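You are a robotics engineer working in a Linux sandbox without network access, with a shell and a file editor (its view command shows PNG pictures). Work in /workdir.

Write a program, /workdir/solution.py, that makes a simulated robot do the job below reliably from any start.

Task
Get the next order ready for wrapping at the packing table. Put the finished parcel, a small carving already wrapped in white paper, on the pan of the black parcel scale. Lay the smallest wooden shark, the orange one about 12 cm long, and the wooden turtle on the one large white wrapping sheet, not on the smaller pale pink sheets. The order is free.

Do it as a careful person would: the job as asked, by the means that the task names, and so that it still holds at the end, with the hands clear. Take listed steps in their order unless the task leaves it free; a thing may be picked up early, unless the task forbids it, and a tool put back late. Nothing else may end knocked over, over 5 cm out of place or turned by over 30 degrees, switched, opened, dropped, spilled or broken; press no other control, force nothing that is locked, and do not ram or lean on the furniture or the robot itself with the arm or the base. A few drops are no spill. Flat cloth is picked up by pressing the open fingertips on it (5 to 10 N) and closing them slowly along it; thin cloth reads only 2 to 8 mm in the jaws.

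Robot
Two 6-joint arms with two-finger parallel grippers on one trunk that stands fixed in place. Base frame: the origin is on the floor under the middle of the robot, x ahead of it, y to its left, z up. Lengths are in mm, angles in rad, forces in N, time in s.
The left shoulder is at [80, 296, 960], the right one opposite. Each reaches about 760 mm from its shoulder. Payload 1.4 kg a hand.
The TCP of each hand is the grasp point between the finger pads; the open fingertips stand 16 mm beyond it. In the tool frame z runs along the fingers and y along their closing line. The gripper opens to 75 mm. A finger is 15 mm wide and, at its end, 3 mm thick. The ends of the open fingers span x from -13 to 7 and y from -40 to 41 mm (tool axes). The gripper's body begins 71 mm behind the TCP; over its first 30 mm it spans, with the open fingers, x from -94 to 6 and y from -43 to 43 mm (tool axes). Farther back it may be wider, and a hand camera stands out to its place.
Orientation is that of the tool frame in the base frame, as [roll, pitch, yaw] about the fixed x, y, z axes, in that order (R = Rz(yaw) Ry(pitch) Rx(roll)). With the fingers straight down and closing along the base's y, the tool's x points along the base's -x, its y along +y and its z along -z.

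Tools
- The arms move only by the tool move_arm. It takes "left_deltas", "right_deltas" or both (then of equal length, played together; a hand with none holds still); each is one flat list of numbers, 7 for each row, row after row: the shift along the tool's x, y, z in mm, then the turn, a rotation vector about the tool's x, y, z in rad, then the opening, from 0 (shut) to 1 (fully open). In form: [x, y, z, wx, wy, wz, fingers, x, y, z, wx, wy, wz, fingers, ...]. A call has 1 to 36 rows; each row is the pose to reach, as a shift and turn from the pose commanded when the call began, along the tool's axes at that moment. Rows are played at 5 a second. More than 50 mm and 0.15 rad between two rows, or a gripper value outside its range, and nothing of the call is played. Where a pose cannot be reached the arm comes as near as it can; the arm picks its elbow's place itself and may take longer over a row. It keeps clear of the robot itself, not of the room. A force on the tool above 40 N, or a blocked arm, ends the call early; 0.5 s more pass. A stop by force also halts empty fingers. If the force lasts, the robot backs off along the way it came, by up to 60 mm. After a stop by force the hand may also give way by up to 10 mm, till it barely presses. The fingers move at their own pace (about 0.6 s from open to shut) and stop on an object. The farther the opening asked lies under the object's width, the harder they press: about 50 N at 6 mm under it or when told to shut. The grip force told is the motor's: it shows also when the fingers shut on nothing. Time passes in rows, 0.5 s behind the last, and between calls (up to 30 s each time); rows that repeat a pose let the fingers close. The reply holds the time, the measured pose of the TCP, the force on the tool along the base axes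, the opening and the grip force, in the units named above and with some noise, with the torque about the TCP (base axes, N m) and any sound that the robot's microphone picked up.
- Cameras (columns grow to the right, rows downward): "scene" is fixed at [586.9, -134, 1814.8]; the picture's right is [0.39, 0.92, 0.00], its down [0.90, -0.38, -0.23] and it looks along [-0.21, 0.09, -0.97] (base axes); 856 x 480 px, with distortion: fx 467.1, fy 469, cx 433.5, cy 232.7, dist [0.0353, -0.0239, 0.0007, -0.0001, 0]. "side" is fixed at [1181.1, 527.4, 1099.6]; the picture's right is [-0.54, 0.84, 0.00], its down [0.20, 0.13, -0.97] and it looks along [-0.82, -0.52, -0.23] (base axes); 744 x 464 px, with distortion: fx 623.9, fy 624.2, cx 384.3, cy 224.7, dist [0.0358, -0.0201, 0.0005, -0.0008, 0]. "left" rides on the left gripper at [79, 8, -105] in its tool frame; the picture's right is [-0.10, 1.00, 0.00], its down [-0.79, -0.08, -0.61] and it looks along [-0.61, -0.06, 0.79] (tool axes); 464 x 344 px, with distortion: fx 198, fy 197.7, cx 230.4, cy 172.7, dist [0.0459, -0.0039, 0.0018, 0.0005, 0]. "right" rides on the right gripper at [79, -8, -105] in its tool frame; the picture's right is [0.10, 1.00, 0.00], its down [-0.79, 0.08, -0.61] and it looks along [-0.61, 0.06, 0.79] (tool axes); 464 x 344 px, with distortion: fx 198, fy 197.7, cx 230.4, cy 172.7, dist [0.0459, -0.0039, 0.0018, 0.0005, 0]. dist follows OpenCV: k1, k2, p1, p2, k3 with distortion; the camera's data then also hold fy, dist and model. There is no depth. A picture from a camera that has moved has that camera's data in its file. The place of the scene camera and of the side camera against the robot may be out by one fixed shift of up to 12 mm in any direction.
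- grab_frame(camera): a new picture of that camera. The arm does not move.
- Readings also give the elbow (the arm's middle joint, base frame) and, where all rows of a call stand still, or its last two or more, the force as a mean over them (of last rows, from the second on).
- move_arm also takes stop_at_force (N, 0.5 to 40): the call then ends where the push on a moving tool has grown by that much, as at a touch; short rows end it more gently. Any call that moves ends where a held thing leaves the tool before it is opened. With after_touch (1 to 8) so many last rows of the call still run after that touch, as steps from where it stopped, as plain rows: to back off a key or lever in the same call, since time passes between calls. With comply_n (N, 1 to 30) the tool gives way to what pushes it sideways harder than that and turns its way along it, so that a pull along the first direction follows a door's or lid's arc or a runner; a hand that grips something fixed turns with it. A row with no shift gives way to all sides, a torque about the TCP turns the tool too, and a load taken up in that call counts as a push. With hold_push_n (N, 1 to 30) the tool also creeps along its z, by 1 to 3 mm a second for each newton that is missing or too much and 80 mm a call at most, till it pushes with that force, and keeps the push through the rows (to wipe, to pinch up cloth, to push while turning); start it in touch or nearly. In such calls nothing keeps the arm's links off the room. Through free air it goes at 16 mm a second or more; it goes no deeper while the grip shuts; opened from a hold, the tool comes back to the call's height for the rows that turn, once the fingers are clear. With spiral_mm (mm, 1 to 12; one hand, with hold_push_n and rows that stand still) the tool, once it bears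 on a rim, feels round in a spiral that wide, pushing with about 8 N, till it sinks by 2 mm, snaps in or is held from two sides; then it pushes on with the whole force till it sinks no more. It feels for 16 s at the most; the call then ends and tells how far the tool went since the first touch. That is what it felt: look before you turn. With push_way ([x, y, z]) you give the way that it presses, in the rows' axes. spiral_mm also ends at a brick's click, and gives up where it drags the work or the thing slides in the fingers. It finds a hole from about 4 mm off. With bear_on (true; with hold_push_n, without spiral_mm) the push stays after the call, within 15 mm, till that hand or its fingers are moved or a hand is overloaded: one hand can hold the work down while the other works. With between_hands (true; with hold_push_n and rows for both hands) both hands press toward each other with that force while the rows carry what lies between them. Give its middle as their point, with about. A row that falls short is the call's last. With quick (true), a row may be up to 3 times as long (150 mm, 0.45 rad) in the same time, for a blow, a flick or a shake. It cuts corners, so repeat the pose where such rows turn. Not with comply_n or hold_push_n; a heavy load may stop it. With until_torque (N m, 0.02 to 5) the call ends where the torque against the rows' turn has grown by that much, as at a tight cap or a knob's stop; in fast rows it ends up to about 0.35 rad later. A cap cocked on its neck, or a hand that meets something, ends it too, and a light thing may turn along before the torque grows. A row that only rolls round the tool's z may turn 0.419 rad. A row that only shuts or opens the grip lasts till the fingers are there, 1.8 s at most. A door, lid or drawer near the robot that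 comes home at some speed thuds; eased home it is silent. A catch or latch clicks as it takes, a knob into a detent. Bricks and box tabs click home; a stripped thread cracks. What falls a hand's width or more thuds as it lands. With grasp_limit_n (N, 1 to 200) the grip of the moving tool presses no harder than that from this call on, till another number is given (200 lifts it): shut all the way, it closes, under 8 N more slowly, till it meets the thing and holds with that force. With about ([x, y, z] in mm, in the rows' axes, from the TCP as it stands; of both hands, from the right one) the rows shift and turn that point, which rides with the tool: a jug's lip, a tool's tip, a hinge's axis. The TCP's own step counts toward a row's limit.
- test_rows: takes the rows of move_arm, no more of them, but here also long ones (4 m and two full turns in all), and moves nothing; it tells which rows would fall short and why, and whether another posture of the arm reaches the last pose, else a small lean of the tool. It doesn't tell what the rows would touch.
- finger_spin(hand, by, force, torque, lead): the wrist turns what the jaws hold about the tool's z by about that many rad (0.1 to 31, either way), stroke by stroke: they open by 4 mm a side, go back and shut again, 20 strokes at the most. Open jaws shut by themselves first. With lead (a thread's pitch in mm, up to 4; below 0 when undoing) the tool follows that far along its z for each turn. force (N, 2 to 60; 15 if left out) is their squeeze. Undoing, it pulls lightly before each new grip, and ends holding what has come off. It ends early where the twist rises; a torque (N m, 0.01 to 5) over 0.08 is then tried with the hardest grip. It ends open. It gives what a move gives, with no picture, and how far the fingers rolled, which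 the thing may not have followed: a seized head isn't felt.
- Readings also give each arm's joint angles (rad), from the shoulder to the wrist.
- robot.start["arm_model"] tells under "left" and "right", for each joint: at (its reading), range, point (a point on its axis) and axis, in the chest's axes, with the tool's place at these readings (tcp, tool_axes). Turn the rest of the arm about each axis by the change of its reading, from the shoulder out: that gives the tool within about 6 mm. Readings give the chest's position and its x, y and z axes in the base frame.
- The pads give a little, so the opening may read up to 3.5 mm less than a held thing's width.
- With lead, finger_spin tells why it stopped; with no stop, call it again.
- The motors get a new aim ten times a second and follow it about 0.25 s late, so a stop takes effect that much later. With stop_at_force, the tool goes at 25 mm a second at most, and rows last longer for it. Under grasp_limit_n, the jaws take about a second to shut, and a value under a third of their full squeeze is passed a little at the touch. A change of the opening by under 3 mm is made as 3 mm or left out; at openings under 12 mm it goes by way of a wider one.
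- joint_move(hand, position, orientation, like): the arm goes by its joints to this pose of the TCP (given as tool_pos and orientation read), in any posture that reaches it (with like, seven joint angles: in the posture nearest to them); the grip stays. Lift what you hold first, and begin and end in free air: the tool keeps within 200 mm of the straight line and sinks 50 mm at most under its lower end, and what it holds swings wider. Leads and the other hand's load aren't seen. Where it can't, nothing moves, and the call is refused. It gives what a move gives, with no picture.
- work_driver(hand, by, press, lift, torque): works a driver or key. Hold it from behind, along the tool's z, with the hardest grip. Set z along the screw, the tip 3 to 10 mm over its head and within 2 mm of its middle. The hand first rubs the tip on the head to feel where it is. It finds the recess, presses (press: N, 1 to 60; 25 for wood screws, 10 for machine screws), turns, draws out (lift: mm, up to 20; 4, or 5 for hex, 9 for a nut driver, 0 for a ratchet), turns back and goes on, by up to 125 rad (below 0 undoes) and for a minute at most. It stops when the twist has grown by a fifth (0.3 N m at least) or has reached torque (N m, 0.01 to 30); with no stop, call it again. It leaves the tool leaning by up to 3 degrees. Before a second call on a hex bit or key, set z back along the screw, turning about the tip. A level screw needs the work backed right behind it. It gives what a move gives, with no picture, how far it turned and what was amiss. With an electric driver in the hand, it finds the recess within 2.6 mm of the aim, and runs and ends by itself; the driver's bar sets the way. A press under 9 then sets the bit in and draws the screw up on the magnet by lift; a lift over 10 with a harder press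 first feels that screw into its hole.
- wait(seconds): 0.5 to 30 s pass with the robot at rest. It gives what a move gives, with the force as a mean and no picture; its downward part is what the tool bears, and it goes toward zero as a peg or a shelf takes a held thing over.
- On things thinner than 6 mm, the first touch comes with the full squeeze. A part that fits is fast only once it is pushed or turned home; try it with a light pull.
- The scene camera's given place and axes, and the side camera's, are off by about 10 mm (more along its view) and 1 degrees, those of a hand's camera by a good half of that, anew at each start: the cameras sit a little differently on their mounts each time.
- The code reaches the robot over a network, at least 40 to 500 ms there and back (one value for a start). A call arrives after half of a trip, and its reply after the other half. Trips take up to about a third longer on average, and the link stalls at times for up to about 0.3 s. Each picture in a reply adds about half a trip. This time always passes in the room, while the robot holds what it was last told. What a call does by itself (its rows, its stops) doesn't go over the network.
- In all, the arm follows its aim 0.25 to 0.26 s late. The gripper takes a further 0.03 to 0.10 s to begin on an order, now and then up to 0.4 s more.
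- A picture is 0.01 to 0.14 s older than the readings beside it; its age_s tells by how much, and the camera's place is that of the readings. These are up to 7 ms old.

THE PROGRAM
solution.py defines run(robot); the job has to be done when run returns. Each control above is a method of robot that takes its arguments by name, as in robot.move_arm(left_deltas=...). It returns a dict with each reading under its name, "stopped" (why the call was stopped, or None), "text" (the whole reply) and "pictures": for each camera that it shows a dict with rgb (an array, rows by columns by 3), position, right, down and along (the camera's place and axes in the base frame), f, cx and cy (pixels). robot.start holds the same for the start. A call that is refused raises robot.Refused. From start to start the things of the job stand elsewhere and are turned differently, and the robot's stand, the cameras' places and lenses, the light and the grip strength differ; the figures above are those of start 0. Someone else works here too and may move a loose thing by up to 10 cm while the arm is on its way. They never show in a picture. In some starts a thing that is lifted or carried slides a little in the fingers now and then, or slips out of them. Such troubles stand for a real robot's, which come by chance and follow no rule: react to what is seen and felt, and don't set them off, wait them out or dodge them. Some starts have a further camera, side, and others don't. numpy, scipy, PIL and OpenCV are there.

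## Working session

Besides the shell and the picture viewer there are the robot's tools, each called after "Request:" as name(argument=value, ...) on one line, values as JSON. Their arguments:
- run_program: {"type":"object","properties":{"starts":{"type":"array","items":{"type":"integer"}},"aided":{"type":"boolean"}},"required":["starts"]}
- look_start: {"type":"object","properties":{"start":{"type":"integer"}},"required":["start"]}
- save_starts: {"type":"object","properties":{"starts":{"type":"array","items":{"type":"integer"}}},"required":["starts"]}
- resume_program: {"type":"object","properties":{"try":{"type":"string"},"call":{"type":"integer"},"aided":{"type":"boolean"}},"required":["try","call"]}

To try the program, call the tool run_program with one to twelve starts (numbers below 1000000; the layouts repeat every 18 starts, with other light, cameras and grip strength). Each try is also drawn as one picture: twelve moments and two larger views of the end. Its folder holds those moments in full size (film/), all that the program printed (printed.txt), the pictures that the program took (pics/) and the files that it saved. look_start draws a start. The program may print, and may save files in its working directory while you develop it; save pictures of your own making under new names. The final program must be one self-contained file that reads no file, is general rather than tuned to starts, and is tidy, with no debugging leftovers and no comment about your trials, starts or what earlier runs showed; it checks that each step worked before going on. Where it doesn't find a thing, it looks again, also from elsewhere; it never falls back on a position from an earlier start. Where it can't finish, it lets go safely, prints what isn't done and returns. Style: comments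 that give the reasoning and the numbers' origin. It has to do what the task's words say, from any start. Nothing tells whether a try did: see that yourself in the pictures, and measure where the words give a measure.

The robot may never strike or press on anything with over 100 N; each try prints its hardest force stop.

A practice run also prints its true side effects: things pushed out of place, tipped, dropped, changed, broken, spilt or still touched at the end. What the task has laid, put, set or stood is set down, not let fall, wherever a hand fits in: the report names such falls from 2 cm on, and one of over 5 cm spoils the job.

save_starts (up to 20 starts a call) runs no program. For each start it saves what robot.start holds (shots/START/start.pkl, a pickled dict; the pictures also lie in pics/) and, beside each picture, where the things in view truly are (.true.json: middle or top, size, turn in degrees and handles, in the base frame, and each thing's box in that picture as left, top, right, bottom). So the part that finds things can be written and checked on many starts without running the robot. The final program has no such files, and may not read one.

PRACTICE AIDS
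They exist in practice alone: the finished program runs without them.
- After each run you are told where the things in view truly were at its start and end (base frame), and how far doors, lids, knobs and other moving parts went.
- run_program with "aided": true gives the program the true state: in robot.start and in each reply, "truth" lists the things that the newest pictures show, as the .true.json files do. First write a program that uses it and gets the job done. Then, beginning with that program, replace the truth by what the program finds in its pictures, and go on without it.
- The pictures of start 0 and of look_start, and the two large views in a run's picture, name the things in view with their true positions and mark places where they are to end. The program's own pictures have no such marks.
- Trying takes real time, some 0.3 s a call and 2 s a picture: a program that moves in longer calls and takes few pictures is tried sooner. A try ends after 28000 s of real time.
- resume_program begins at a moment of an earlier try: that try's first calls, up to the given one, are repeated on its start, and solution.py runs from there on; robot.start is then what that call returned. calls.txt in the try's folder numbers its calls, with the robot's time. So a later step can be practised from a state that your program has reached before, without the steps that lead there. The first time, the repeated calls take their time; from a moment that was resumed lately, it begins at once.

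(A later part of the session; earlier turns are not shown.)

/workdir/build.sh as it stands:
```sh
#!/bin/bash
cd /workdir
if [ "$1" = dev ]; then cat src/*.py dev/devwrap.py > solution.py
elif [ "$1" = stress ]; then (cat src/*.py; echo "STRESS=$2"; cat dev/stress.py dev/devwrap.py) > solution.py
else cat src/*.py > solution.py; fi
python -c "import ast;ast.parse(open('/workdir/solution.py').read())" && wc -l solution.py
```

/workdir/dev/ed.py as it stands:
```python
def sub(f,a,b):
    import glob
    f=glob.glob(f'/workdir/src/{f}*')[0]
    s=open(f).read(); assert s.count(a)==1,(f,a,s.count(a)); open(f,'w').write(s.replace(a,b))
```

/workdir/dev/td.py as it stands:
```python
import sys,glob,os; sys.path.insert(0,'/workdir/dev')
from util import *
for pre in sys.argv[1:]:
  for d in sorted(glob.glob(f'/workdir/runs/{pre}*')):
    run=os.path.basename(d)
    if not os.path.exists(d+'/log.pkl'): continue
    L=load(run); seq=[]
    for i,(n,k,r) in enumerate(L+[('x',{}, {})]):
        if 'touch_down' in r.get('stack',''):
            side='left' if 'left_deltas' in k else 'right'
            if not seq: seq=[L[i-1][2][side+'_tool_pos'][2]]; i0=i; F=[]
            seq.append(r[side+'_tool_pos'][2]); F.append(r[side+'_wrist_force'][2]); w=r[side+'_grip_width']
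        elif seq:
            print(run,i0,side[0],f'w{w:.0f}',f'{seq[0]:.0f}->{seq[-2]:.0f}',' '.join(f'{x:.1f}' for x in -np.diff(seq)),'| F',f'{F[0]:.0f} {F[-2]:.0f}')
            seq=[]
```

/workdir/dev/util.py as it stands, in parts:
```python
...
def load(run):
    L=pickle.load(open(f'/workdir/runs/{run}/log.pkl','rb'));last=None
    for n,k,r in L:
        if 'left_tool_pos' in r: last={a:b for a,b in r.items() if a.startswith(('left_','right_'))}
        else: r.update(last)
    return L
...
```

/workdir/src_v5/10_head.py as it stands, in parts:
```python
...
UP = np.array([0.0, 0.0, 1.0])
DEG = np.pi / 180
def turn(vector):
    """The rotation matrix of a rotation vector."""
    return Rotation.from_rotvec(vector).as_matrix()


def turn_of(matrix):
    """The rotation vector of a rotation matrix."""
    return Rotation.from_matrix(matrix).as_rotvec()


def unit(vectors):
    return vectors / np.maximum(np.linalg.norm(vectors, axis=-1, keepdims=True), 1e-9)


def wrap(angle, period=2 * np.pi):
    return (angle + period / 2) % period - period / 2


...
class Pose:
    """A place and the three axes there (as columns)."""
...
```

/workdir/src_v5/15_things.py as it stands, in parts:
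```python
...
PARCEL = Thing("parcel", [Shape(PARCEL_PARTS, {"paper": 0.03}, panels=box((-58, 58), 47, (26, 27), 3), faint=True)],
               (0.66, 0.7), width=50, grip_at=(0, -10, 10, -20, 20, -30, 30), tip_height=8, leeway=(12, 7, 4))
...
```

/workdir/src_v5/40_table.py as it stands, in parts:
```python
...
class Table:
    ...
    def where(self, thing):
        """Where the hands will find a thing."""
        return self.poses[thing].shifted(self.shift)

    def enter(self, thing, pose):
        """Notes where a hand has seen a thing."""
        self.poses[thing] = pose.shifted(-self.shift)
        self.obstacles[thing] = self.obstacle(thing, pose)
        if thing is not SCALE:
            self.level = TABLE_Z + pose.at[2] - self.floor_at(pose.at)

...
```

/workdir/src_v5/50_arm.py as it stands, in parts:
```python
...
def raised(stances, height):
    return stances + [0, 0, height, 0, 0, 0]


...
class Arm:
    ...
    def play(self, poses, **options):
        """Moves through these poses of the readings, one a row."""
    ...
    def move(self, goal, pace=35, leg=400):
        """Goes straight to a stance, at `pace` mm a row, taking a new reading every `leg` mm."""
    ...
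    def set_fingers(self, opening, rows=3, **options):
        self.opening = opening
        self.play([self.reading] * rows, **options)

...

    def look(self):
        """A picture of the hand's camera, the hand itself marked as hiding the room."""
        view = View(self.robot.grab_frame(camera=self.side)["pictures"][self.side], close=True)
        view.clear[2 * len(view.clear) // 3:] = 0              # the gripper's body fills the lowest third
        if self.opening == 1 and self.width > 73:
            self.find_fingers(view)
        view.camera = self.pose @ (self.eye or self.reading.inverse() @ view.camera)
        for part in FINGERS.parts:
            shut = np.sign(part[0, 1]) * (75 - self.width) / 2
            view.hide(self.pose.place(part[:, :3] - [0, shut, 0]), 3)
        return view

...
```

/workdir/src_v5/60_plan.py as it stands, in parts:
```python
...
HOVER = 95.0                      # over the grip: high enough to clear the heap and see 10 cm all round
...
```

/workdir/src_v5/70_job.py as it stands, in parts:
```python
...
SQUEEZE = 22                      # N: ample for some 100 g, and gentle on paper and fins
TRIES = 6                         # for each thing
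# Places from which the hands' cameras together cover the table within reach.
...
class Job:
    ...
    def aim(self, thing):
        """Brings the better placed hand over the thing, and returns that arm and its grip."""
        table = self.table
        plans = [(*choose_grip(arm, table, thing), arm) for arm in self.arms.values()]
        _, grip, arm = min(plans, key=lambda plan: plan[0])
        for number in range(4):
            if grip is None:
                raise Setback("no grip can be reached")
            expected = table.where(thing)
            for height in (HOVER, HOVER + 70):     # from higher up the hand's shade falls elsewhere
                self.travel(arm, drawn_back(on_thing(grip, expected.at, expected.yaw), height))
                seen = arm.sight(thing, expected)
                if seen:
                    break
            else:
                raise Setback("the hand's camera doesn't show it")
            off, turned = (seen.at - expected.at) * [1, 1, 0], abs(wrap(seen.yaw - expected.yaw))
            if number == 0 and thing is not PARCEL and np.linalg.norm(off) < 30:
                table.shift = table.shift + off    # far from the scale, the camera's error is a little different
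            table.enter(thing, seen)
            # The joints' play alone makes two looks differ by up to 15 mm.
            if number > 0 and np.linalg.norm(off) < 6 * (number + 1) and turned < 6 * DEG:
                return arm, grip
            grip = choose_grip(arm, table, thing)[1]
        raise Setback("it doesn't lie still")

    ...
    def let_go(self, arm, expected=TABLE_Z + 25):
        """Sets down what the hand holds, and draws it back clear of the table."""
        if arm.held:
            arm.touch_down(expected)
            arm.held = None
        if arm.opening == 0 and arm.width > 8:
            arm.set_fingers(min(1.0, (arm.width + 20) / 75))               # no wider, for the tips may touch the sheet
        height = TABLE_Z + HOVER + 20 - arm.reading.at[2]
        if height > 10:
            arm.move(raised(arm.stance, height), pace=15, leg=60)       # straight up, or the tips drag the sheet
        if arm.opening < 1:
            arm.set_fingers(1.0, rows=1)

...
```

```bash
cd /workdir; python - <<'E'
import sys; sys.path.insert(0,'dev')
from ed import sub
sub('70','''            expected = table.where(thing)
            for height in (HOVER, HOVER + 70):''','''            expected, slant = table.where(thing), arm.slant
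            for height in (HOVER, HOVER + 70):''')
sub('70','''            off, turned = (seen.at - expected.at) * [1, 1, 0], abs(wrap(seen.yaw - expected.yaw))
            if number == 0 and thing is not PARCEL and np.linalg.norm(off) < 30:
                table.shift = table.shift + off    # far from the scale, the camera's error is a little different
            table.enter(thing, seen)
            # The joints' play alone makes two looks differ by up to 15 mm.
            if number > 0 and np.linalg.norm(off) < 6 * (number + 1) and turned < 6 * DEG:
                return arm, grip
''','''            off, turned = seen.at - expected.at, abs(wrap(seen.yaw - expected.yaw))
            tilted = np.linalg.norm(turn_of(slant.T @ arm.slant))
            if number == 0 and thing is not PARCEL and np.linalg.norm(off[:2]) < 30:
                table.shift = table.shift + off * [1, 1, 0]    # far from the scale, the camera errs a little otherwise
            table.enter(thing, seen)
            # Two looks have to agree, since one may catch a fold for an edge.  The joints'
            # play alone can make them differ by 15 mm and 4 degrees, so the bounds widen.
            room = number + 1
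            if number > 0 and np.linalg.norm(off) < 6 * room and tilted < 2 * DEG * room and turned < 6 * DEG:
                return arm, grip
''')
sub('70','TRIES = 6                         # for each thing','TRIES = 10                        # for each thing, since it may slip several times in a row')
E
awk 'length>120' src/*.py; sed -n '/def aim/,/def take/p' src/70_job.py; ./build.sh stress "{'parcel':.8}"
```

```text
    def aim(self, thing):
        """Brings the better placed hand over the thing, and returns that arm and its grip."""
        table = self.table
        plans = [(*choose_grip(arm, table, thing), arm) for arm in self.arms.values()]
        _, grip, arm = min(plans, key=lambda plan: plan[0])
        for number in range(4):
            if grip is None:
                raise Setback("no grip can be reached")
            expected, slant = table.where(thing), arm.slant
            for height in (HOVER, HOVER + 70):     # from higher up the hand's shade falls elsewhere
                self.travel(arm, drawn_back(on_thing(grip, expected.at, expected.yaw), height))
                seen = arm.sight(thing, expected)
                if seen:
                    break
            else:
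                raise Setback("the hand's camera doesn't show it")
            off, turned = seen.at - expected.at, abs(wrap(seen.yaw - expected.yaw))
            tilted = np.linalg.norm(turn_of(slant.T @ arm.slant))
            if number == 0 and thing is not PARCEL and np.linalg.norm(off[:2]) < 30:
                table.shift = table.shift + off * [1, 1, 0]    # far from the scale, the camera errs a little otherwise
            table.enter(thing, seen)
            # Two looks have to agree, since one may catch a fold for an edge.  The joints'
            # play alone can make them differ by 15 mm and 4 degrees, so the bounds widen.
            room = number + 1
            if number > 0 and np.linalg.norm(off) < 6 * room and tilted < 2 * DEG * room and turned < 6 * DEG:
                return arm, grip
            grip = choose_grip(arm, table, thing)[1]
        raise Setback("it doesn't lie still")

    def take(self, arm, thing, grip):
1316 solution.py
```

Request:
run_program(starts=[125,134,143,131], aided=true)

```text
start 125: the program ran to its end; ended at 275 s after 181 calls; force stops 0; side effects: none; picture: runs/023_start125/film.png
truly, at the start (base frame, mm): carving wrapped in paper middle [665.0, -262.0, 766.0], turned -175.0 degrees; parcel scale pan top [447.0, -300.0, 767.0], turned -90.0 degrees; wooden orange shark carving middle [400.0, 388.0, 768.0], turned 77.0 degrees; white wrapping sheet middle [565.0, 49.0, 750.0], its own corners [[414.0, 248.0, 750.0], [448.0, -174.0, 750.0], [685.0, -157.0, 750.0], [717.0, 270.0, 751.0]], 100% lying open; wooden turtle carving middle [438.0, 530.0, 762.0], turned -37.0 degrees; parcel scale tare button middle [343.0, -355.0, 764.0], slid to -0.0 (shut 0.0, open 2.0); parcel scale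 middle [430.0, -300.0, 757.0], turned -90.0 degrees; wooden pale shark carving middle [652.0, 352.0, 781.0], turned 18.0 degrees; wooden humpback whale carving middle [666.0, 329.0, 769.0], turned 19.0 degrees; large sealed carton middle [656.0, -597.0, 885.0], turned -86.0 degrees; wooden dark shark carving middle [675.0, 387.0, 764.0], turned 7.0 degrees
truly, at the end (base frame, mm): carving wrapped in paper middle [447.0, -291.0, 782.0], turned 90.0 degrees; parcel scale pan top [447.0, -300.0, 767.0], turned -90.0 degrees; wooden orange shark carving middle [494.0, 48.0, 768.0], turned 78.0 degrees; white wrapping sheet middle [565.0, 49.0, 750.0], its own corners [[414.0, 248.0, 750.0], [448.0, -174.0, 750.0], [685.0, -157.0, 750.0], [717.0, 270.0, 751.0]], 100% lying open; wooden turtle carving middle [560.0, 174.0, 762.0], turned -15.0 degrees; parcel scale tare button middle [343.0, -355.0, 764.0], slid to -0.0 (shut 0.0, open 2.0); parcel scale middle [430.0, -300.0, 757.0], turned -90.0 degrees
truly, parts that move: parcel scale tare button slides from 0 (shut) to 2 (open) mm: -0 at the start, -0 to -0 on the way, -0 at the end; tall table carton front long flap turns from 0 (shut) to 110 (open) degrees: -0 at the start, -0 to -0 on the way, -0 at the end; flat table carton second short flap turns from 0 (shut) to 110 (open) degrees: -0 at the start, -0 to -0 on the way, -0 at the end; flat table carton front long flap turns from 0 (shut) to 110 (open) degrees: -0 at the start, -0 to -0 on the way, -0 at the end; flat table carton back long flap turns from 0 (shut) to 110 (open) degrees: -0 at the start, -0 to -0 on the way, -0 at the end; tall table carton second short flap turns from 0 (shut) to 110 (open) degrees: -0 at the start, -0 to -0 on the way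, -0 at the end
parcel: TEST shifted by [-24.  59.]
turtle: it is no longer where it was
Done: the parcel is on the scale, the shark and the turtle are on the white sheet.

start 134: the program ran to its end; ended at 287 s after 197 calls; force stops 0; side effects: none; picture: runs/023_start134/film.png
truly, at the start (base frame, mm): carving wrapped in paper middle [705.0, -290.0, 766.0], turned -29.0 degrees; parcel scale pan top [447.0, -300.0, 767.0], turned -90.0 degrees; wooden orange shark carving middle [438.0, 333.0, 768.0], turned 62.0 degrees; white wrapping sheet middle [565.0, 49.0, 750.0], its own corners [[414.0, 248.0, 750.0], [448.0, -174.0, 750.0], [685.0, -157.0, 750.0], [717.0, 270.0, 751.0]], 100% lying open; wooden turtle carving middle [446.0, 502.0, 762.0], turned 80.0 degrees; parcel scale tare button middle [343.0, -355.0, 764.0], slid to -0.0 (shut 0.0, open 2.0); parcel scale middle [430.0, -300.0, 757.0], turned -90.0 degrees; wooden humpback whale carving middle [666.0, 329.0, 769.0], turned 19.0 degrees; wooden pale shark carving middle [652.0, 352.0, 781.0], turned 18.0 degrees; large sealed carton middle [656.0, -597.0, 885.0], turned -86.0 degrees; wooden dark shark carving middle [675.0, 387.0, 764.0], turned 7.0 degrees
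truly, at the end (base frame, mm): carving wrapped in paper middle [448.0, -298.0, 782.0], turned -91.0 degrees; parcel scale pan top [447.0, -300.0, 767.0], turned -90.0 degrees; wooden orange shark carving middle [523.0, -11.0, 768.0], turned -57.0 degrees; white wrapping sheet middle [565.0, 49.0, 750.0], its own corners [[414.0, 248.0, 750.0], [448.0, -174.0, 750.0], [685.0, -157.0, 750.0], [717.0, 270.0, 751.0]], 100% lying open; wooden turtle carving middle [509.0, 149.0, 762.0], turned 76.0 degrees; parcel scale tare button middle [343.0, -355.0, 764.0], slid to -0.0 (shut 0.0, open 2.0); parcel scale middle [430.0, -300.0, 757.0], turned -90.0 degrees
truly, parts that move: parcel scale tare button slides from 0 (shut) to 2 (open) mm: -0 at the start, -0 to -0 on the way, -0 at the end; tall table carton front long flap turns from 0 (shut) to 110 (open) degrees: -0 at the start, -0 to -0 on the way, -0 at the end; tall table carton second short flap turns from 0 (shut) to 110 (open) degrees: -0 at the start, -0 to -0 on the way, -0 at the end; tall table carton first short flap turns from 0 (shut) to 110 (open) degrees: -0 at the start, -0 to -0 on the way, -0 at the end; tall table carton back long flap turns from 0 (shut) to 110 (open) degrees: -0 at the start, -0 to -0 on the way, -0 at the end; flat table carton front long flap turns from 0 (shut) to 110 (open) degrees: -0 at the start, -0 to -0 on the way, -0 at the end; flat table carton second short flap turns from 0 (shut) to 110 (open) degrees: -0 at the start, -0 to -0 on the way, -0 at the end
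parcel: TEST shifted by [-70.  45.]
turtle: it is no longer where it was
Done: the parcel is on the scale, the shark and the turtle are on the white sheet.

start 143: the program ran to its end; ended at 259 s after 179 calls; force stops 0; side effects: none; picture: runs/023_start143/film.png
truly, at the start (base frame, mm): carving wrapped in paper middle [665.0, -262.0, 766.0], turned -175.0 degrees; parcel scale pan top [447.0, -300.0, 767.0], turned -90.0 degrees; wooden orange shark carving middle [400.0, 387.0, 768.0], turned 77.0 degrees; white wrapping sheet middle [565.0, 49.0, 750.0], its own corners [[414.0, 248.0, 750.0], [448.0, -174.0, 750.0], [685.0, -157.0, 750.0], [717.0, 270.0, 751.0]], 100% lying open; wooden turtle carving middle [438.0, 530.0, 762.0], turned -38.0 degrees; parcel scale tare button middle [343.0, -355.0, 764.0], slid to -0.0 (shut 0.0, open 2.0); parcel scale middle [430.0, -300.0, 757.0], turned -90.0 degrees; wooden pale shark carving middle [652.0, 352.0, 781.0], turned 18.0 degrees; wooden humpback whale carving middle [666.0, 329.0, 769.0], turned 19.0 degrees; large sealed carton middle [656.0, -597.0, 885.0], turned -86.0 degrees; wooden dark shark carving middle [675.0, 387.0, 764.0], turned 7.0 degrees
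truly, at the end (base frame, mm): carving wrapped in paper middle [448.0, -296.0, 782.0], turned 180.0 degrees; parcel scale pan top [447.0, -300.0, 767.0], turned -90.0 degrees; wooden orange shark carving middle [524.0, 2.0, 768.0], turned -57.0 degrees; white wrapping sheet middle [565.0, 49.0, 750.0], its own corners [[414.0, 248.0, 750.0], [447.0, -174.0, 750.0], [684.0, -157.0, 750.0], [717.0, 270.0, 751.0]], 100% lying open; wooden turtle carving middle [515.0, 146.0, 762.0], turned 61.0 degrees; parcel scale tare button middle [343.0, -355.0, 764.0], slid to -0.0 (shut 0.0, open 2.0); parcel scale middle [430.0, -300.0, 757.0], turned -90.0 degrees
truly, parts that move: parcel scale tare button slides from 0 (shut) to 2 (open) mm: -0 at the start, -0 to -0 on the way, -0 at the end; tall table carton front long flap turns from 0 (shut) to 110 (open) degrees: -0 at the start, -0 to -0 on the way, -0 at the end; tall table carton second short flap turns from 0 (shut) to 110 (open) degrees: -0 at the start, -0 to -0 on the way, -0 at the end; tall table carton first short flap turns from 0 (shut) to 110 (open) degrees: -0 at the start, -0 to -0 on the way, -0 at the end; tall table carton back long flap turns from 0 (shut) to 110 (open) degrees: -0 at the start, -0 to -0 on the way, -0 at the end; flat table carton second short flap turns from 0 (shut) to 110 (open) degrees: -0 at the start, -0 to -0 on the way, -0 at the end; flat table carton front long flap turns from 0 (shut) to 110 (open) degrees: -0 at the start, -0 to -0 on the way, -0 at the end
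parcel: TEST shifted by [-36.  77.]
Done: the parcel is on the scale, the shark and the turtle are on the white sheet.

start 131: the program ran to its end; ended at 299 s after 201 calls; force stops 0; side effects: none; picture: runs/023_start131/film.png
truly, at the start (base frame, mm): carving wrapped in paper middle [662.0, -203.0, 766.0], turned -32.0 degrees; parcel scale pan top [447.0, -250.0, 767.0], turned -90.0 degrees; wooden orange shark carving middle [412.0, 379.0, 768.0], turned -110.0 degrees; white wrapping sheet middle [565.0, 99.0, 750.0], its own corners [[414.0, 298.0, 750.0], [448.0, -124.0, 750.0], [685.0, -107.0, 750.0], [717.0, 320.0, 751.0]], 100% lying open; wooden turtle carving middle [410.0, 525.0, 762.0], turned -90.0 degrees; parcel scale tare button middle [343.0, -305.0, 764.0], slid to -0.0 (shut 0.0, open 2.0); parcel scale middle [430.0, -250.0, 757.0], turned -90.0 degrees; large sealed carton middle [656.0, -547.0, 885.0], turned -86.0 degrees; wooden pale shark carving middle [652.0, 402.0, 781.0], turned 18.0 degrees; wooden humpback whale carving middle [666.0, 379.0, 769.0], turned 19.0 degrees
truly, at the end (base frame, mm): carving wrapped in paper middle [456.0, -247.0, 783.0], turned 8.0 degrees; parcel scale pan top [448.0, -250.0, 767.0], turned -90.0 degrees; wooden orange shark carving middle [511.0, 1.0, 768.0], turned 134.0 degrees; white wrapping sheet middle [550.0, 99.0, 750.0], its own corners [[385.0, 287.0, 750.0], [449.0, -132.0, 750.0], [684.0, -98.0, 750.0], [686.0, 330.0, 751.0]], 100% lying open; wooden turtle carving middle [489.0, 174.0, 762.0], turned 75.0 degrees; parcel scale tare button middle [343.0, -305.0, 764.0], slid to -0.0 (shut 0.0, open 2.0); parcel scale middle [430.0, -250.0,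 757.0], turned -90.0 degrees; large sealed carton middle [656.0, -547.0, 885.0], turned -86.0 degrees
truly, parts that move: parcel scale tare button slides from 0 (shut) to 2 (open) mm: -0 at the start, -0 to -0 on the way, -0 at the end; tall table carton front long flap turns from 0 (shut) to 110 (open) degrees: -0 at the start, -0 to -0 on the way, -0 at the end; tall table carton second short flap turns from 0 (shut) to 110 (open) degrees: -0 at the start, -0 to -0 on the way, -0 at the end; tall table carton first short flap turns from 0 (shut) to 110 (open) degrees: -0 at the start, -0 to -0 on the way, -0 at the end; flat table carton front long flap turns from 0 (shut) to 110 (open) degrees: -0 at the start, -0 to -0 on the way, -0 at the end; tall table carton back long flap turns from 0 (shut) to 110 (open) degrees: -0 at the start, -0 to -0 on the way, -0 at the end; flat table carton second short flap turns from 0 (shut) to 110 (open) degrees: -0 at the start, -0 to -0 on the way, -0 at the end
parcel: TEST shifted by [-36.  66.]
turtle: it slipped out of the fingers
Done: the parcel is on the scale, the shark and the turtle are on the white sheet.
```

```bash
cd /workdir; cat > dev/sh.py <<'E'
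import sys,glob,os; sys.path.insert(0,'/workdir/dev')
from util import *
np.set_printoptions(precision=1)
for run in sys.argv[1:]:
    L=load(run); last=None; print(run)
    for i,(n,k,r) in enumerate(L):
        t=[t for t in r.get('truth',[]) if t['name']=='white wrapping sheet']
        if not t: continue
        c=np.array(t[0]['centre'][:2])
        if last is not None and np.linalg.norm(c-last)>1.1:
            print('   ',i,r.get('stack'),np.array(r['left_tool_pos']),'dz %.1f'%(r['left_tool_pos'][2]-L[i-1][2]['left_tool_pos'][2]),np.degrees(r['left_orientation']),r['left_grip_width'],np.array(r['left_wrist_force']),c-last)
        last=c
E
python dev/sh.py 023_start131; python dev/td.py 023_start131; python dev/gs.py 023 shark turtle; python dev/track.py 023
```

```text
023_start131
    79 play<touch_down<let_go<put_in_place [517.   10.1 768.3] dz -3.1 [179.1  25.6 134.2] 21.8 [-3.8  1.5  2.1] [ 1. -1.]
    83 play<set_fingers<let_go<put_in_place [517.3   9.5 769.3] dz 0.7 [178.9  25.5 134.1] 41.9 [-3.8  2.8  1.8] [-11.  -3.]
    193 play<set_fingers<let_go<put_in_place [494.7 173.1 766. ] dz 0.4 [178.6  -0.4  74.6] 65.3 [ 1.8 -1.9  1.6] [-5.  5.]
023_start131 27 r w51 804->780 4.5 2.6 0.8 5.3 2.5 2.6 0.1 4.2 -0.2 1.0 -0.7 | F 1 3
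023_start131 69 l w22 802->768 1.1 3.6 3.1 4.8 1.3 3.9 4.4 0.2 7.0 0.8 3.1 0.1 0.2 -0.6 | F 0 4
023_start131 133 r w50 815->806 -1.0 0.1 4.1 0.8 1.8 0.5 0.7 0.2 0.3 0.3 0.1 0.5 0.1 -0.0 -4.7 | F 1 12
023_start131 177 l w45 800->765 2.0 2.2 1.8 3.5 5.3 0.9 3.3 2.7 4.2 2.5 2.8 2.2 1.1 0.1 0.2 -0.6 | F 0 4
shark
   023_143#58 tips 3.1 3.4 loc -1.8 -2.3 lean 25 rise -2.3 w 21.4 next 21.4 
   023_131#60 tips 3.4 3.4 loc -0.6 -1.2 lean 25 rise 0.2 w 22.1 next 22.1 
   023_125#56 tips 4.4 4.4 loc 0.2 0.3 lean -5 rise -2.0 w 21.6 next 21.6 
   023_134#58 tips 5.3 5.5 loc -1.9 4.1 lean 30 rise -0.7 w 21.8 next 21.8 
turtle
   023_131#166 tips 3.7 4.1 loc 1.2 0.4 lean 0 rise -1.2 w 45.4 next 45.4 
   023_143#100 tips 4.0 4.3 loc -0.5 -0.2 lean 1 rise -3.2 w 45.2 next 45.2 
   023_134#167 tips 4.3 4.3 loc -4.5 -0.2 lean 1 rise -2.1 w 45.4 next 45.4 
   023_131#101 tips 5.0 5.0 loc 2.6 -0.6 lean 0 rise -2.5 w 45.4 next 45.4 
   023_125#153 tips 5.0 5.3 loc -5.0 -2.0 lean 15 rise -0.6 w 45.2 next 45.2 
023_start125 high {'parcel': 44, 'shark': 32, 'turtle': 36} pan miss [0 9] sheet [0 0] scale [0 0] 
    #91 turtle moved [438, 530, 762, -37, 1]->[467, 439, 762, -37, 1]
023_start131 high {'parcel': 36, 'shark': 37, 'turtle': 40} pan miss [9 3] sheet [-15   0] scale [0 0] 
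    #147 parcel moved [470, -245, 783, 8, 2]->[456, -247, 786, 8, 1]
023_start134 high {'parcel': 47, 'shark': 36, 'turtle': 34} pan miss [1 2] sheet [0 0] scale [0 0] 
    #96 turtle moved [446, 502, 762, 80, 1]->[468, 455, 762, 74, 1]
023_start143 high {'parcel': 49, 'shark': 33, 'turtle': 38} pan miss [1 4] sheet [0 0] scale [0 0]
```

```bash
cd /workdir; python - <<'E'
import sys; sys.path.insert(0,'dev')
from ed import sub
sub('70','''            arm.set_fingers(min(1.0, (arm.width + 20) / 75))               # no wider, for the tips may touch the sheet
''','''            # A tip that rests on the sheet drags it along, so the fingers open wide only once they are off it.
            arm.set_fingers(min(1.0, (arm.width + 8) / 75))
            arm.move(raised(arm.stance, 12))
            arm.opening = min(1.0, (arm.width + 16) / 75)
''')
sub('70','''table.shift = table.shift + off * [1, 1, 0]    # far from the scale, the camera errs a little otherwise''','''table.shift = table.shift + off * [1, 1, 0]    # far from the scale, the camera's error differs a bit''')
E
awk 'length>120' src/*.py; sed -n '/def let_go/,/def put_in/p' src/70_job.py; ./build.sh dev
cat > dev/rel.py <<'E'
"""what moves at each release"""
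import sys,glob,os; sys.path.insert(0,'/workdir/dev')
from util import *
np.set_printoptions(precision=1)
NM={'wooden orange shark carving':'shark','wooden turtle carving':'turtle','carving wrapped in paper':'parcel','white wrapping sheet':'sheet'}
for pre in sys.argv[1:]:
  for d in sorted(glob.glob(f'/workdir/runs/{pre}*')):
    run=os.path.basename(d);L=load(run);S=[];cur={}
    for n,k,r in L:
        cur={**cur,**{NM[t['name']]:np.r_[t['centre'],t.get('yaw',0),t.get('tilt',0)] for t in r.get('truth',[]) if t['name'] in NM}};S.append(cur)
    for i,(n,k,r) in enumerate(L):
        if 'set_fingers<let_go' in r.get('stack','') and 'touch_down' in L[i-1][2]['stack']:
            s='left' if 'left_deltas' in k else 'right';w=L[i-1][2][s+'_grip_width'];th='shark' if w<30 else 'turtle' if s=='left' else 'parcel'
            p=[np.array(L[j][2][s+'_tool_pos']) for j in range(i-1,i+3)]
            j=next(j for j in range(i,len(L)) if L[j][0]=='grab_frame')
            print(run[4:],th,'w',[L[j][2][s+'_grip_width'] for j in range(i-1,i+3)],'rise',p[2]-p[1],'thing',S[j][th]-S[i-1][th],'sheet',(S[j]['sheet']-S[i-1]['sheet'])[:2])
E
```

```text
    def let_go(self, arm, expected=TABLE_Z + 25):
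        """Sets down what the hand holds, and draws it back clear of the table."""
        if arm.held:
            arm.touch_down(expected)
            arm.held = None
        if arm.opening == 0 and arm.width > 8:
            # A tip that rests on the sheet drags it along, so the fingers open wide only once they are off it.
            arm.set_fingers(min(1.0, (arm.width + 8) / 75))
            arm.move(raised(arm.stance, 12))
            arm.opening = min(1.0, (arm.width + 16) / 75)
        height = TABLE_Z + HOVER + 20 - arm.reading.at[2]
        if height > 10:
            arm.move(raised(arm.stance, height), pace=15, leg=60)       # straight up, or the tips drag the sheet
        if arm.opening < 1:
            arm.set_fingers(1.0, rows=1)

    def put_in_place(self, thing):
1284 solution.py
```

Request:
run_program(starts=[131,201,203,205,204], aided=true)

```text
start 131: the program ran to its end; ended at 213 s after 145 calls; force stops 0; side effects: none; picture: runs/024_start131/film.png
truly, at the start (base frame, mm): carving wrapped in paper middle [662.0, -203.0, 766.0], turned -32.0 degrees; parcel scale pan top [447.0, -250.0, 767.0], turned -90.0 degrees; wooden orange shark carving middle [412.0, 379.0, 768.0], turned -110.0 degrees; white wrapping sheet middle [565.0, 99.0, 750.0], its own corners [[414.0, 298.0, 750.0], [448.0, -124.0, 750.0], [685.0, -107.0, 750.0], [717.0, 320.0, 751.0]], 100% lying open; wooden turtle carving middle [410.0, 525.0, 762.0], turned -90.0 degrees; parcel scale tare button middle [343.0, -305.0, 764.0], slid to -0.0 (shut 0.0, open 2.0); parcel scale middle [430.0, -250.0, 757.0], turned -90.0 degrees; large sealed carton middle [656.0, -547.0, 885.0], turned -86.0 degrees; wooden pale shark carving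 middle [652.0, 402.0, 781.0], turned 18.0 degrees; wooden humpback whale carving middle [666.0, 379.0, 769.0], turned 19.0 degrees
truly, at the end (base frame, mm): carving wrapped in paper middle [448.0, -250.0, 782.0], turned 0.0 degrees; parcel scale pan top [447.0, -250.0, 767.0], turned -90.0 degrees; wooden orange shark carving middle [513.0, 2.0, 769.0], turned 132.0 degrees; white wrapping sheet middle [561.0, 96.0, 750.0], its own corners [[412.0, 296.0, 750.0], [442.0, -126.0, 750.0], [679.0, -111.0, 750.0], [715.0, 316.0, 751.0]], 100% lying open; wooden turtle carving middle [508.0, 139.0, 762.0], turned 72.0 degrees; parcel scale tare button middle [343.0, -305.0, 764.0], slid to -0.0 (shut 0.0, open 2.0); parcel scale middle [430.0, -250.0, 757.0], turned -90.0 degrees; large sealed carton middle [656.0, -547.0, 885.0], turned -86.0 degrees
truly, parts that move: parcel scale tare button slides from 0 (shut) to 2 (open) mm: -0 at the start, -0 to -0 on the way, -0 at the end; tall table carton front long flap turns from 0 (shut) to 110 (open) degrees: -0 at the start, -0 to -0 on the way, -0 at the end; tall table carton second short flap turns from 0 (shut) to 110 (open) degrees: -0 at the start, -0 to -0 on the way, -0 at the end; tall table carton first short flap turns from 0 (shut) to 110 (open) degrees: -0 at the start, -0 to -0 on the way, -0 at the end; flat table carton front long flap turns from 0 (shut) to 110 (open) degrees: -0 at the start, -0 to -0 on the way, -0 at the end; tall table carton back long flap turns from 0 (shut) to 110 (open) degrees: -0 at the start, -0 to -0 on the way, -0 at the end; flat table carton second short flap turns from 0 (shut) to 110 (open) degrees: -0 at the start, -0 to -0 on the way, -0 at the end
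Done: the parcel is on the scale, the shark and the turtle are on the white sheet.

start 201: the program ran to its end; ended at 239 s after 142 calls; force stops 0; side effects: none; picture: runs/024_start201/film.png
truly, at the start (base frame, mm): carving wrapped in paper middle [635.0, -240.0, 766.0], turned 179.0 degrees; parcel scale pan top [447.0, -300.0, 767.0], turned -90.0 degrees; wooden orange shark carving middle [468.0, 316.0, 768.0], turned 167.0 degrees; white wrapping sheet middle [565.0, 49.0, 750.0], its own corners [[414.0, 248.0, 750.0], [448.0, -174.0, 750.0], [685.0, -157.0, 750.0], [717.0, 270.0, 751.0]], 100% lying open; wooden turtle carving middle [563.0, 519.0, 762.0], turned -128.0 degrees; parcel scale tare button middle [343.0, -355.0, 764.0], slid to -0.0 (shut 0.0, open 2.0); parcel scale middle [430.0, -300.0, 757.0], turned -90.0 degrees; wooden pale shark carving middle [652.0, 352.0, 781.0], turned 18.0 degrees; wooden humpback whale carving middle [666.0, 329.0, 769.0], turned 19.0 degrees; wooden dark shark carving middle [675.0, 387.0, 764.0], turned 7.0 degrees; large sealed carton middle [656.0, -597.0, 885.0], turned -86.0 degrees
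truly, at the end (base frame, mm): carving wrapped in paper middle [450.0, -297.0, 783.0], turned -179.0 degrees; parcel scale pan top [447.0, -300.0, 767.0], turned -90.0 degrees; wooden orange shark carving middle [514.0, -26.0, 768.0], turned 130.0 degrees; white wrapping sheet middle [561.0, 46.0, 750.0], its own corners [[413.0, 247.0, 750.0], [440.0, -175.0, 750.0], [678.0, -162.0, 750.0], [716.0, 265.0, 751.0]], 100% lying open; wooden turtle carving middle [509.0, 148.0, 762.0], turned 147.0 degrees; parcel scale tare button middle [343.0, -355.0, 764.0], slid to -0.0 (shut 0.0, open 2.0); parcel scale middle [430.0, -300.0, 757.0], turned -90.0 degrees
truly, parts that move: parcel scale tare button slides from 0 (shut) to 2 (open) mm: -0 at the start, -0 to -0 on the way, -0 at the end; tall table carton front long flap turns from 0 (shut) to 110 (open) degrees: -0 at the start, -0 to -0 on the way, -0 at the end; tall table carton first short flap turns from 0 (shut) to 110 (open) degrees: -0 at the start, -0 to -0 on the way, -0 at the end; tall table carton back long flap turns from 0 (shut) to 110 (open) degrees: -0 at the start, -0 to -0 on the way, -0 at the end; flat table carton front long flap turns from 0 (shut) to 110 (open) degrees: -0 at the start, -0 to -0 on the way, -0 at the end; flat table carton second short flap turns from 0 (shut) to 110 (open) degrees: -0 at the start, -0 to -0 on the way, -0 at the end; deep floor carton second short flap turns from 0 (shut) to 112 (open) degrees: 112 at the start, 112 to 112 on the way, 112 at the end
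Done: the parcel is on the scale, the shark and the turtle are on the white sheet.

start 203: the program ran to its end; ended at 220 s after 144 calls; force stops 0; side effects: none; picture: runs/024_start203/film.png
truly, at the start (base frame, mm): carving wrapped in paper middle [662.0, -203.0, 766.0], turned -32.0 degrees; parcel scale pan top [447.0, -250.0, 767.0], turned -90.0 degrees; wooden orange shark carving middle [412.0, 379.0, 768.0], turned -110.0 degrees; white wrapping sheet middle [565.0, 99.0, 750.0], its own corners [[414.0, 298.0, 750.0], [448.0, -124.0, 750.0], [685.0, -107.0, 750.0], [717.0, 320.0, 751.0]], 100% lying open; wooden turtle carving middle [410.0, 525.0, 762.0], turned -90.0 degrees; parcel scale tare button middle [343.0, -305.0, 764.0], slid to -0.0 (shut 0.0, open 2.0); parcel scale middle [430.0, -250.0, 757.0], turned -90.0 degrees; large sealed carton middle [656.0, -547.0, 885.0], turned -86.0 degrees
truly, at the end (base frame, mm): carving wrapped in paper middle [450.0, -252.0, 783.0], turned 1.0 degrees; parcel scale pan top [447.0, -250.0, 767.0], turned -90.0 degrees; wooden orange shark carving middle [551.0, -28.0, 768.0], turned 164.0 degrees; white wrapping sheet middle [564.0, 97.0, 750.0], its own corners [[417.0, 299.0, 750.0], [443.0, -124.0, 750.0], [680.0, -112.0, 750.0], [720.0, 315.0, 751.0]], 100% lying open; wooden turtle carving middle [519.0, 171.0, 762.0], turned 73.0 degrees; parcel scale tare button middle [343.0, -305.0, 764.0], slid to -0.0 (shut 0.0, open 2.0); parcel scale middle [430.0, -250.0, 757.0], turned -90.0 degrees; large sealed carton middle [656.0, -547.0, 885.0], turned -86.0 degrees
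truly, parts that move: parcel scale tare button slides from 0 (shut) to 2 (open) mm: -0 at the start, -0 to -0 on the way, -0 at the end; tall table carton front long flap turns from 0 (shut) to 110 (open) degrees: -0 at the start, -0 to -0 on the way, -0 at the end; tall table carton second short flap turns from 0 (shut) to 110 (open) degrees: -0 at the start, -0 to -0 on the way, -0 at the end; tall table carton first short flap turns from 0 (shut) to 110 (open) degrees: -0 at the start, -0 to -0 on the way, -0 at the end; flat table carton front long flap turns from 0 (shut) to 110 (open) degrees: -0 at the start, -0 to -0 on the way, -0 at the end; tall table carton back long flap turns from 0 (shut) to 110 (open) degrees: -0 at the start, -0 to -0 on the way, -0 at the end; flat table carton second short flap turns from 0 (shut) to 110 (open) degrees: -0 at the start, -0 to -0 on the way, -0 at the end
Done: the parcel is on the scale, the shark and the turtle are on the white sheet.

start 205: the program ran to its end; ended at 252 s after 135 calls; force stops 0; side effects: none; picture: runs/024_start205/film.png
truly, at the start (base frame, mm): carving wrapped in paper middle [620.0, -237.0, 766.0], turned 130.0 degrees; parcel scale pan top [447.0, -300.0, 767.0], turned -90.0 degrees; wooden orange shark carving middle [434.0, 315.0, 768.0], turned -151.0 degrees; white wrapping sheet middle [565.0, 49.0, 750.0], its own corners [[414.0, 248.0, 750.0], [448.0, -174.0, 750.0], [685.0, -157.0, 750.0], [717.0, 270.0, 751.0]], 100% lying open; wooden turtle carving middle [557.0, 518.0, 762.0], turned 42.0 degrees; parcel scale tare button middle [343.0, -355.0, 764.0], slid to -0.0 (shut 0.0, open 2.0); parcel scale middle [430.0, -300.0, 757.0], turned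 -90.0 degrees; large sealed carton middle [656.0, -597.0, 885.0], turned -86.0 degrees
truly, at the end (base frame, mm): carving wrapped in paper middle [443.0, -305.0, 782.0], turned 178.0 degrees; parcel scale pan top [447.0, -300.0, 767.0], turned -90.0 degrees; wooden orange shark carving middle [513.0, -56.0, 768.0], turned 138.0 degrees; white wrapping sheet middle [561.0, 44.0, 750.0], its own corners [[413.0, 246.0, 750.0], [439.0, -177.0, 750.0], [676.0, -164.0, 750.0], [717.0, 262.0, 751.0]], 100% lying open; wooden turtle carving middle [508.0, 87.0, 762.0], turned -57.0 degrees; parcel scale tare button middle [343.0, -355.0, 764.0], slid to -0.0 (shut 0.0, open 2.0); parcel scale middle [430.0, -300.0, 757.0], turned -90.0 degrees
truly, parts that move: parcel scale tare button slides from 0 (shut) to 2 (open) mm: -0 at the start, -0 to -0 on the way, -0 at the end; tall table carton front long flap turns from 0 (shut) to 110 (open) degrees: -0 at the start, -0 to -0 on the way, -0 at the end; tall table carton second short flap turns from 0 (shut) to 110 (open) degrees: -0 at the start, -0 to -0 on the way, -0 at the end; tall table carton first short flap turns from 0 (shut) to 110 (open) degrees: -0 at the start, -0 to -0 on the way, -0 at the end; flat table carton front long flap turns from 0 (shut) to 110 (open) degrees: -0 at the start, -0 to -0 on the way, -0 at the end; tall table carton back long flap turns from 0 (shut) to 110 (open) degrees: -0 at the start, -0 to -0 on the way, -0 at the end
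Done: the parcel is on the scale, the shark and the turtle are on the white sheet.

start 204: the program ran to its end; ended at 220 s after 135 calls; force stops 0; side effects: none; picture: runs/024_start204/film.png
truly, at the start (base frame, mm): carving wrapped in paper middle [591.0, -298.0, 766.0], turned 176.0 degrees; parcel scale pan top [397.0, -300.0, 767.0], turned -90.0 degrees; wooden orange shark carving middle [416.0, 316.0, 768.0], turned -177.0 degrees; white wrapping sheet middle [515.0, 49.0, 750.0], its own corners [[364.0, 248.0, 750.0], [398.0, -174.0, 750.0], [635.0, -157.0, 750.0], [667.0, 270.0, 751.0]], 100% lying open; wooden turtle carving middle [380.0, 442.0, 762.0], turned -6.0 degrees; parcel scale tare button middle [293.0, -355.0, 764.0], slid to -0.0 (shut 0.0, open 2.0); parcel scale middle [380.0, -300.0, 757.0], turned -90.0 degrees; wooden humpback whale carving middle [616.0, 329.0, 769.0], turned 19.0 degrees; wooden pale shark carving middle [602.0, 352.0, 781.0], turned 18.0 degrees; large sealed carton middle [606.0, -597.0, 885.0], turned -86.0 degrees; wooden dark shark carving middle [625.0, 387.0, 764.0], turned 7.0 degrees
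truly, at the end (base frame, mm): carving wrapped in paper middle [401.0, -302.0, 783.0], turned -180.0 degrees; parcel scale pan top [397.0, -300.0, 767.0], turned -90.0 degrees; wooden orange shark carving middle [471.0, 8.0, 768.0], turned -101.0 degrees; white wrapping sheet middle [505.0, 52.0, 750.0], its own corners [[353.0, 251.0, 750.0], [387.0, -171.0, 750.0], [624.0, -154.0, 750.0], [656.0, 273.0, 751.0]], 100% lying open; wooden turtle carving middle [476.0, 147.0, 762.0], turned -73.0 degrees; parcel scale tare button middle [293.0, -355.0, 764.0], slid to -0.0 (shut 0.0, open 2.0); parcel scale middle [380.0, -300.0, 757.0], turned -90.0 degrees; large sealed carton middle [606.0, -597.0, 885.0], turned -86.0 degrees
truly, parts that move: parcel scale tare button slides from 0 (shut) to 2 (open) mm: -0 at the start, -0 to -0 on the way, -0 at the end; tall table carton front long flap turns from 0 (shut) to 110 (open) degrees: -0 at the start, -0 to -0 on the way, -0 at the end; tall table carton second short flap turns from 0 (shut) to 110 (open) degrees: -0 at the start, -0 to -0 on the way, -0 at the end; tall table carton first short flap turns from 0 (shut) to 110 (open) degrees: -0 at the start, -0 to -0 on the way, -0 at the end; tall table carton back long flap turns from 0 (shut) to 110 (open) degrees: -0 at the start, -0 to -0 on the way, -0 at the end; flat table carton second short flap turns from 0 (shut) to 110 (open) degrees: -0 at the start, -0 to -0 on the way, -0 at the end; flat table carton front long flap turns from 0 (shut) to 110 (open) degrees: -0 at the start, -0 to -0 on the way, -0 at the end
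Done: the parcel is on the scale, the shark and the turtle are on the white sheet.
```

```bash
cd /workdir; python dev/rel.py 024; python dev/track.py 024
```

```text
start131 parcel w [49.6, 57.6, 57.6, 73.6] rise [-5.8 -0.6  6.7] thing [ 0.  0. -3.  0.  1.] sheet [0. 0.]
start131 shark w [22.1, 30.1, 30.1, 46.1] rise [-4.8  3.   0.4] thing [-7.  3. -1. -2.  4.] sheet [-6. -1.]
start131 turtle w [45.4, 53.4, 53.4, 69.4] rise [-4.9  2.5  1.8] thing [-2.  1. -2.  0. -3.] sheet [-1.  0.]
start201 parcel w [49.6, 57.5, 57.5, 73.5] rise [-7.  -0.4  5.8] thing [0. 0. 0. 0. 0.] sheet [0. 0.]
start201 shark w [21.4, 29.4, 29.4, 45.6] rise [-4.6  2.8  0.8] thing [-7.  1. -1. -3.  2.] sheet [-5. -1.]
start201 turtle w [45.1, 53.1, 53.1, 69.3] rise [-5.9  1.4 -0.5] thing [-2. -1. -3.  1. -4.] sheet [-1. -1.]
start203 parcel w [49.5, 57.7, 57.7, 73.7] rise [-4.1 -1.7  8.1] thing [ 0.  0. -3.  0.  1.] sheet [0. 0.]
start203 shark w [21.8, 29.6, 29.6, 45.6] rise [-4.7  2.9  0.7] thing [-4.  1. -1. -2.  3.] sheet [-3. -2.]
start203 turtle w [45.2, 53.4, 53.4, 69.4] rise [-5.   1.3  1.3] thing [-1.  1. -1.  0. -2.] sheet [-1.  1.]
start204 parcel w [49.6, 57.6, 57.6, 73.6] rise [-7.1  0.1  6. ] thing [0. 0. 0. 0. 0.] sheet [0. 0.]
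start204 shark w [22.3, 30.2, 30.2, 46.3] rise [-3.5  1.7  0.5] thing [-7.  2. -1.  0. -6.] sheet [-9.  2.]
start204 turtle w [45.4, 53.4, 53.4, 69.4] rise [-6.   2.3  1.6] thing [-3.  0. -2.  1. -3.] sheet [-1.  1.]
start205 parcel w [50.2, 58.2, 58.2, 74.2] rise [-6.7  0.2  6.4] thing [ 0.  0. -3.  0. -3.] sheet [0. 0.]
start205 shark w [22.4, 30.4, 30.4, 46.4] rise [-4.4  3.4  0.6] thing [-4. -1. -1.  0.  1.] sheet [-6. -4.]
start205 turtle w [45.4, 53.4, 53.4, 69.4] rise [-5.7  2.2  0.7] thing [-1.  0. -2.  0. -3.] sheet [0. 0.]
024_start131 high {'parcel': 43, 'shark': 34, 'turtle': 38} pan miss [1 0] sheet [-4 -3] scale [0 0]
024_start201 high {'parcel': 48, 'shark': 39, 'turtle': 37} pan miss [3 3] sheet [-4 -3] scale [0 0]
024_start203 high {'parcel': 47, 'shark': 35, 'turtle': 37} pan miss [ 3 -2] sheet [-1 -2] scale [0 0] 
    #45 parcel moved [462, -250, 783, 1, 2]->[450, -252, 786, 1, 1]
024_start204 high {'parcel': 50, 'shark': 38, 'turtle': 37} pan miss [ 4 -2] sheet [-10   3] scale [0 0]
024_start205 high {'parcel': 51, 'shark': 37, 'turtle': 37} pan miss [-4 -5] sheet [-4 -5] scale [0 0]
```

```bash
cd /workdir; python - <<'E'
import sys; sys.path.insert(0,'dev')
from ed import sub
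sub('70','''            arm.move(raised(arm.stance, 12))
''','''            arm.lift_off()
''')
sub('50','''    def look(self):''','''    def lift_off(self):
        """Swings the arm up by 2 degrees about its shoulder, of which friction swallows about two thirds.

        On a straight way up the shoulder would stick while the elbow draws the hand back over the table.
        """
        reach = self.reading.at - self.shoulder
        swing = turn(2 * DEG * unit(np.cross(reach, UP)))
        self.play([Pose(self.shoulder + swing @ reach, swing @ self.reading.axes)] * 2)

    def look(self):''')
E
awk 'length>120' src/*.py; ./build.sh dev
```

```text
1293 solution.py
```

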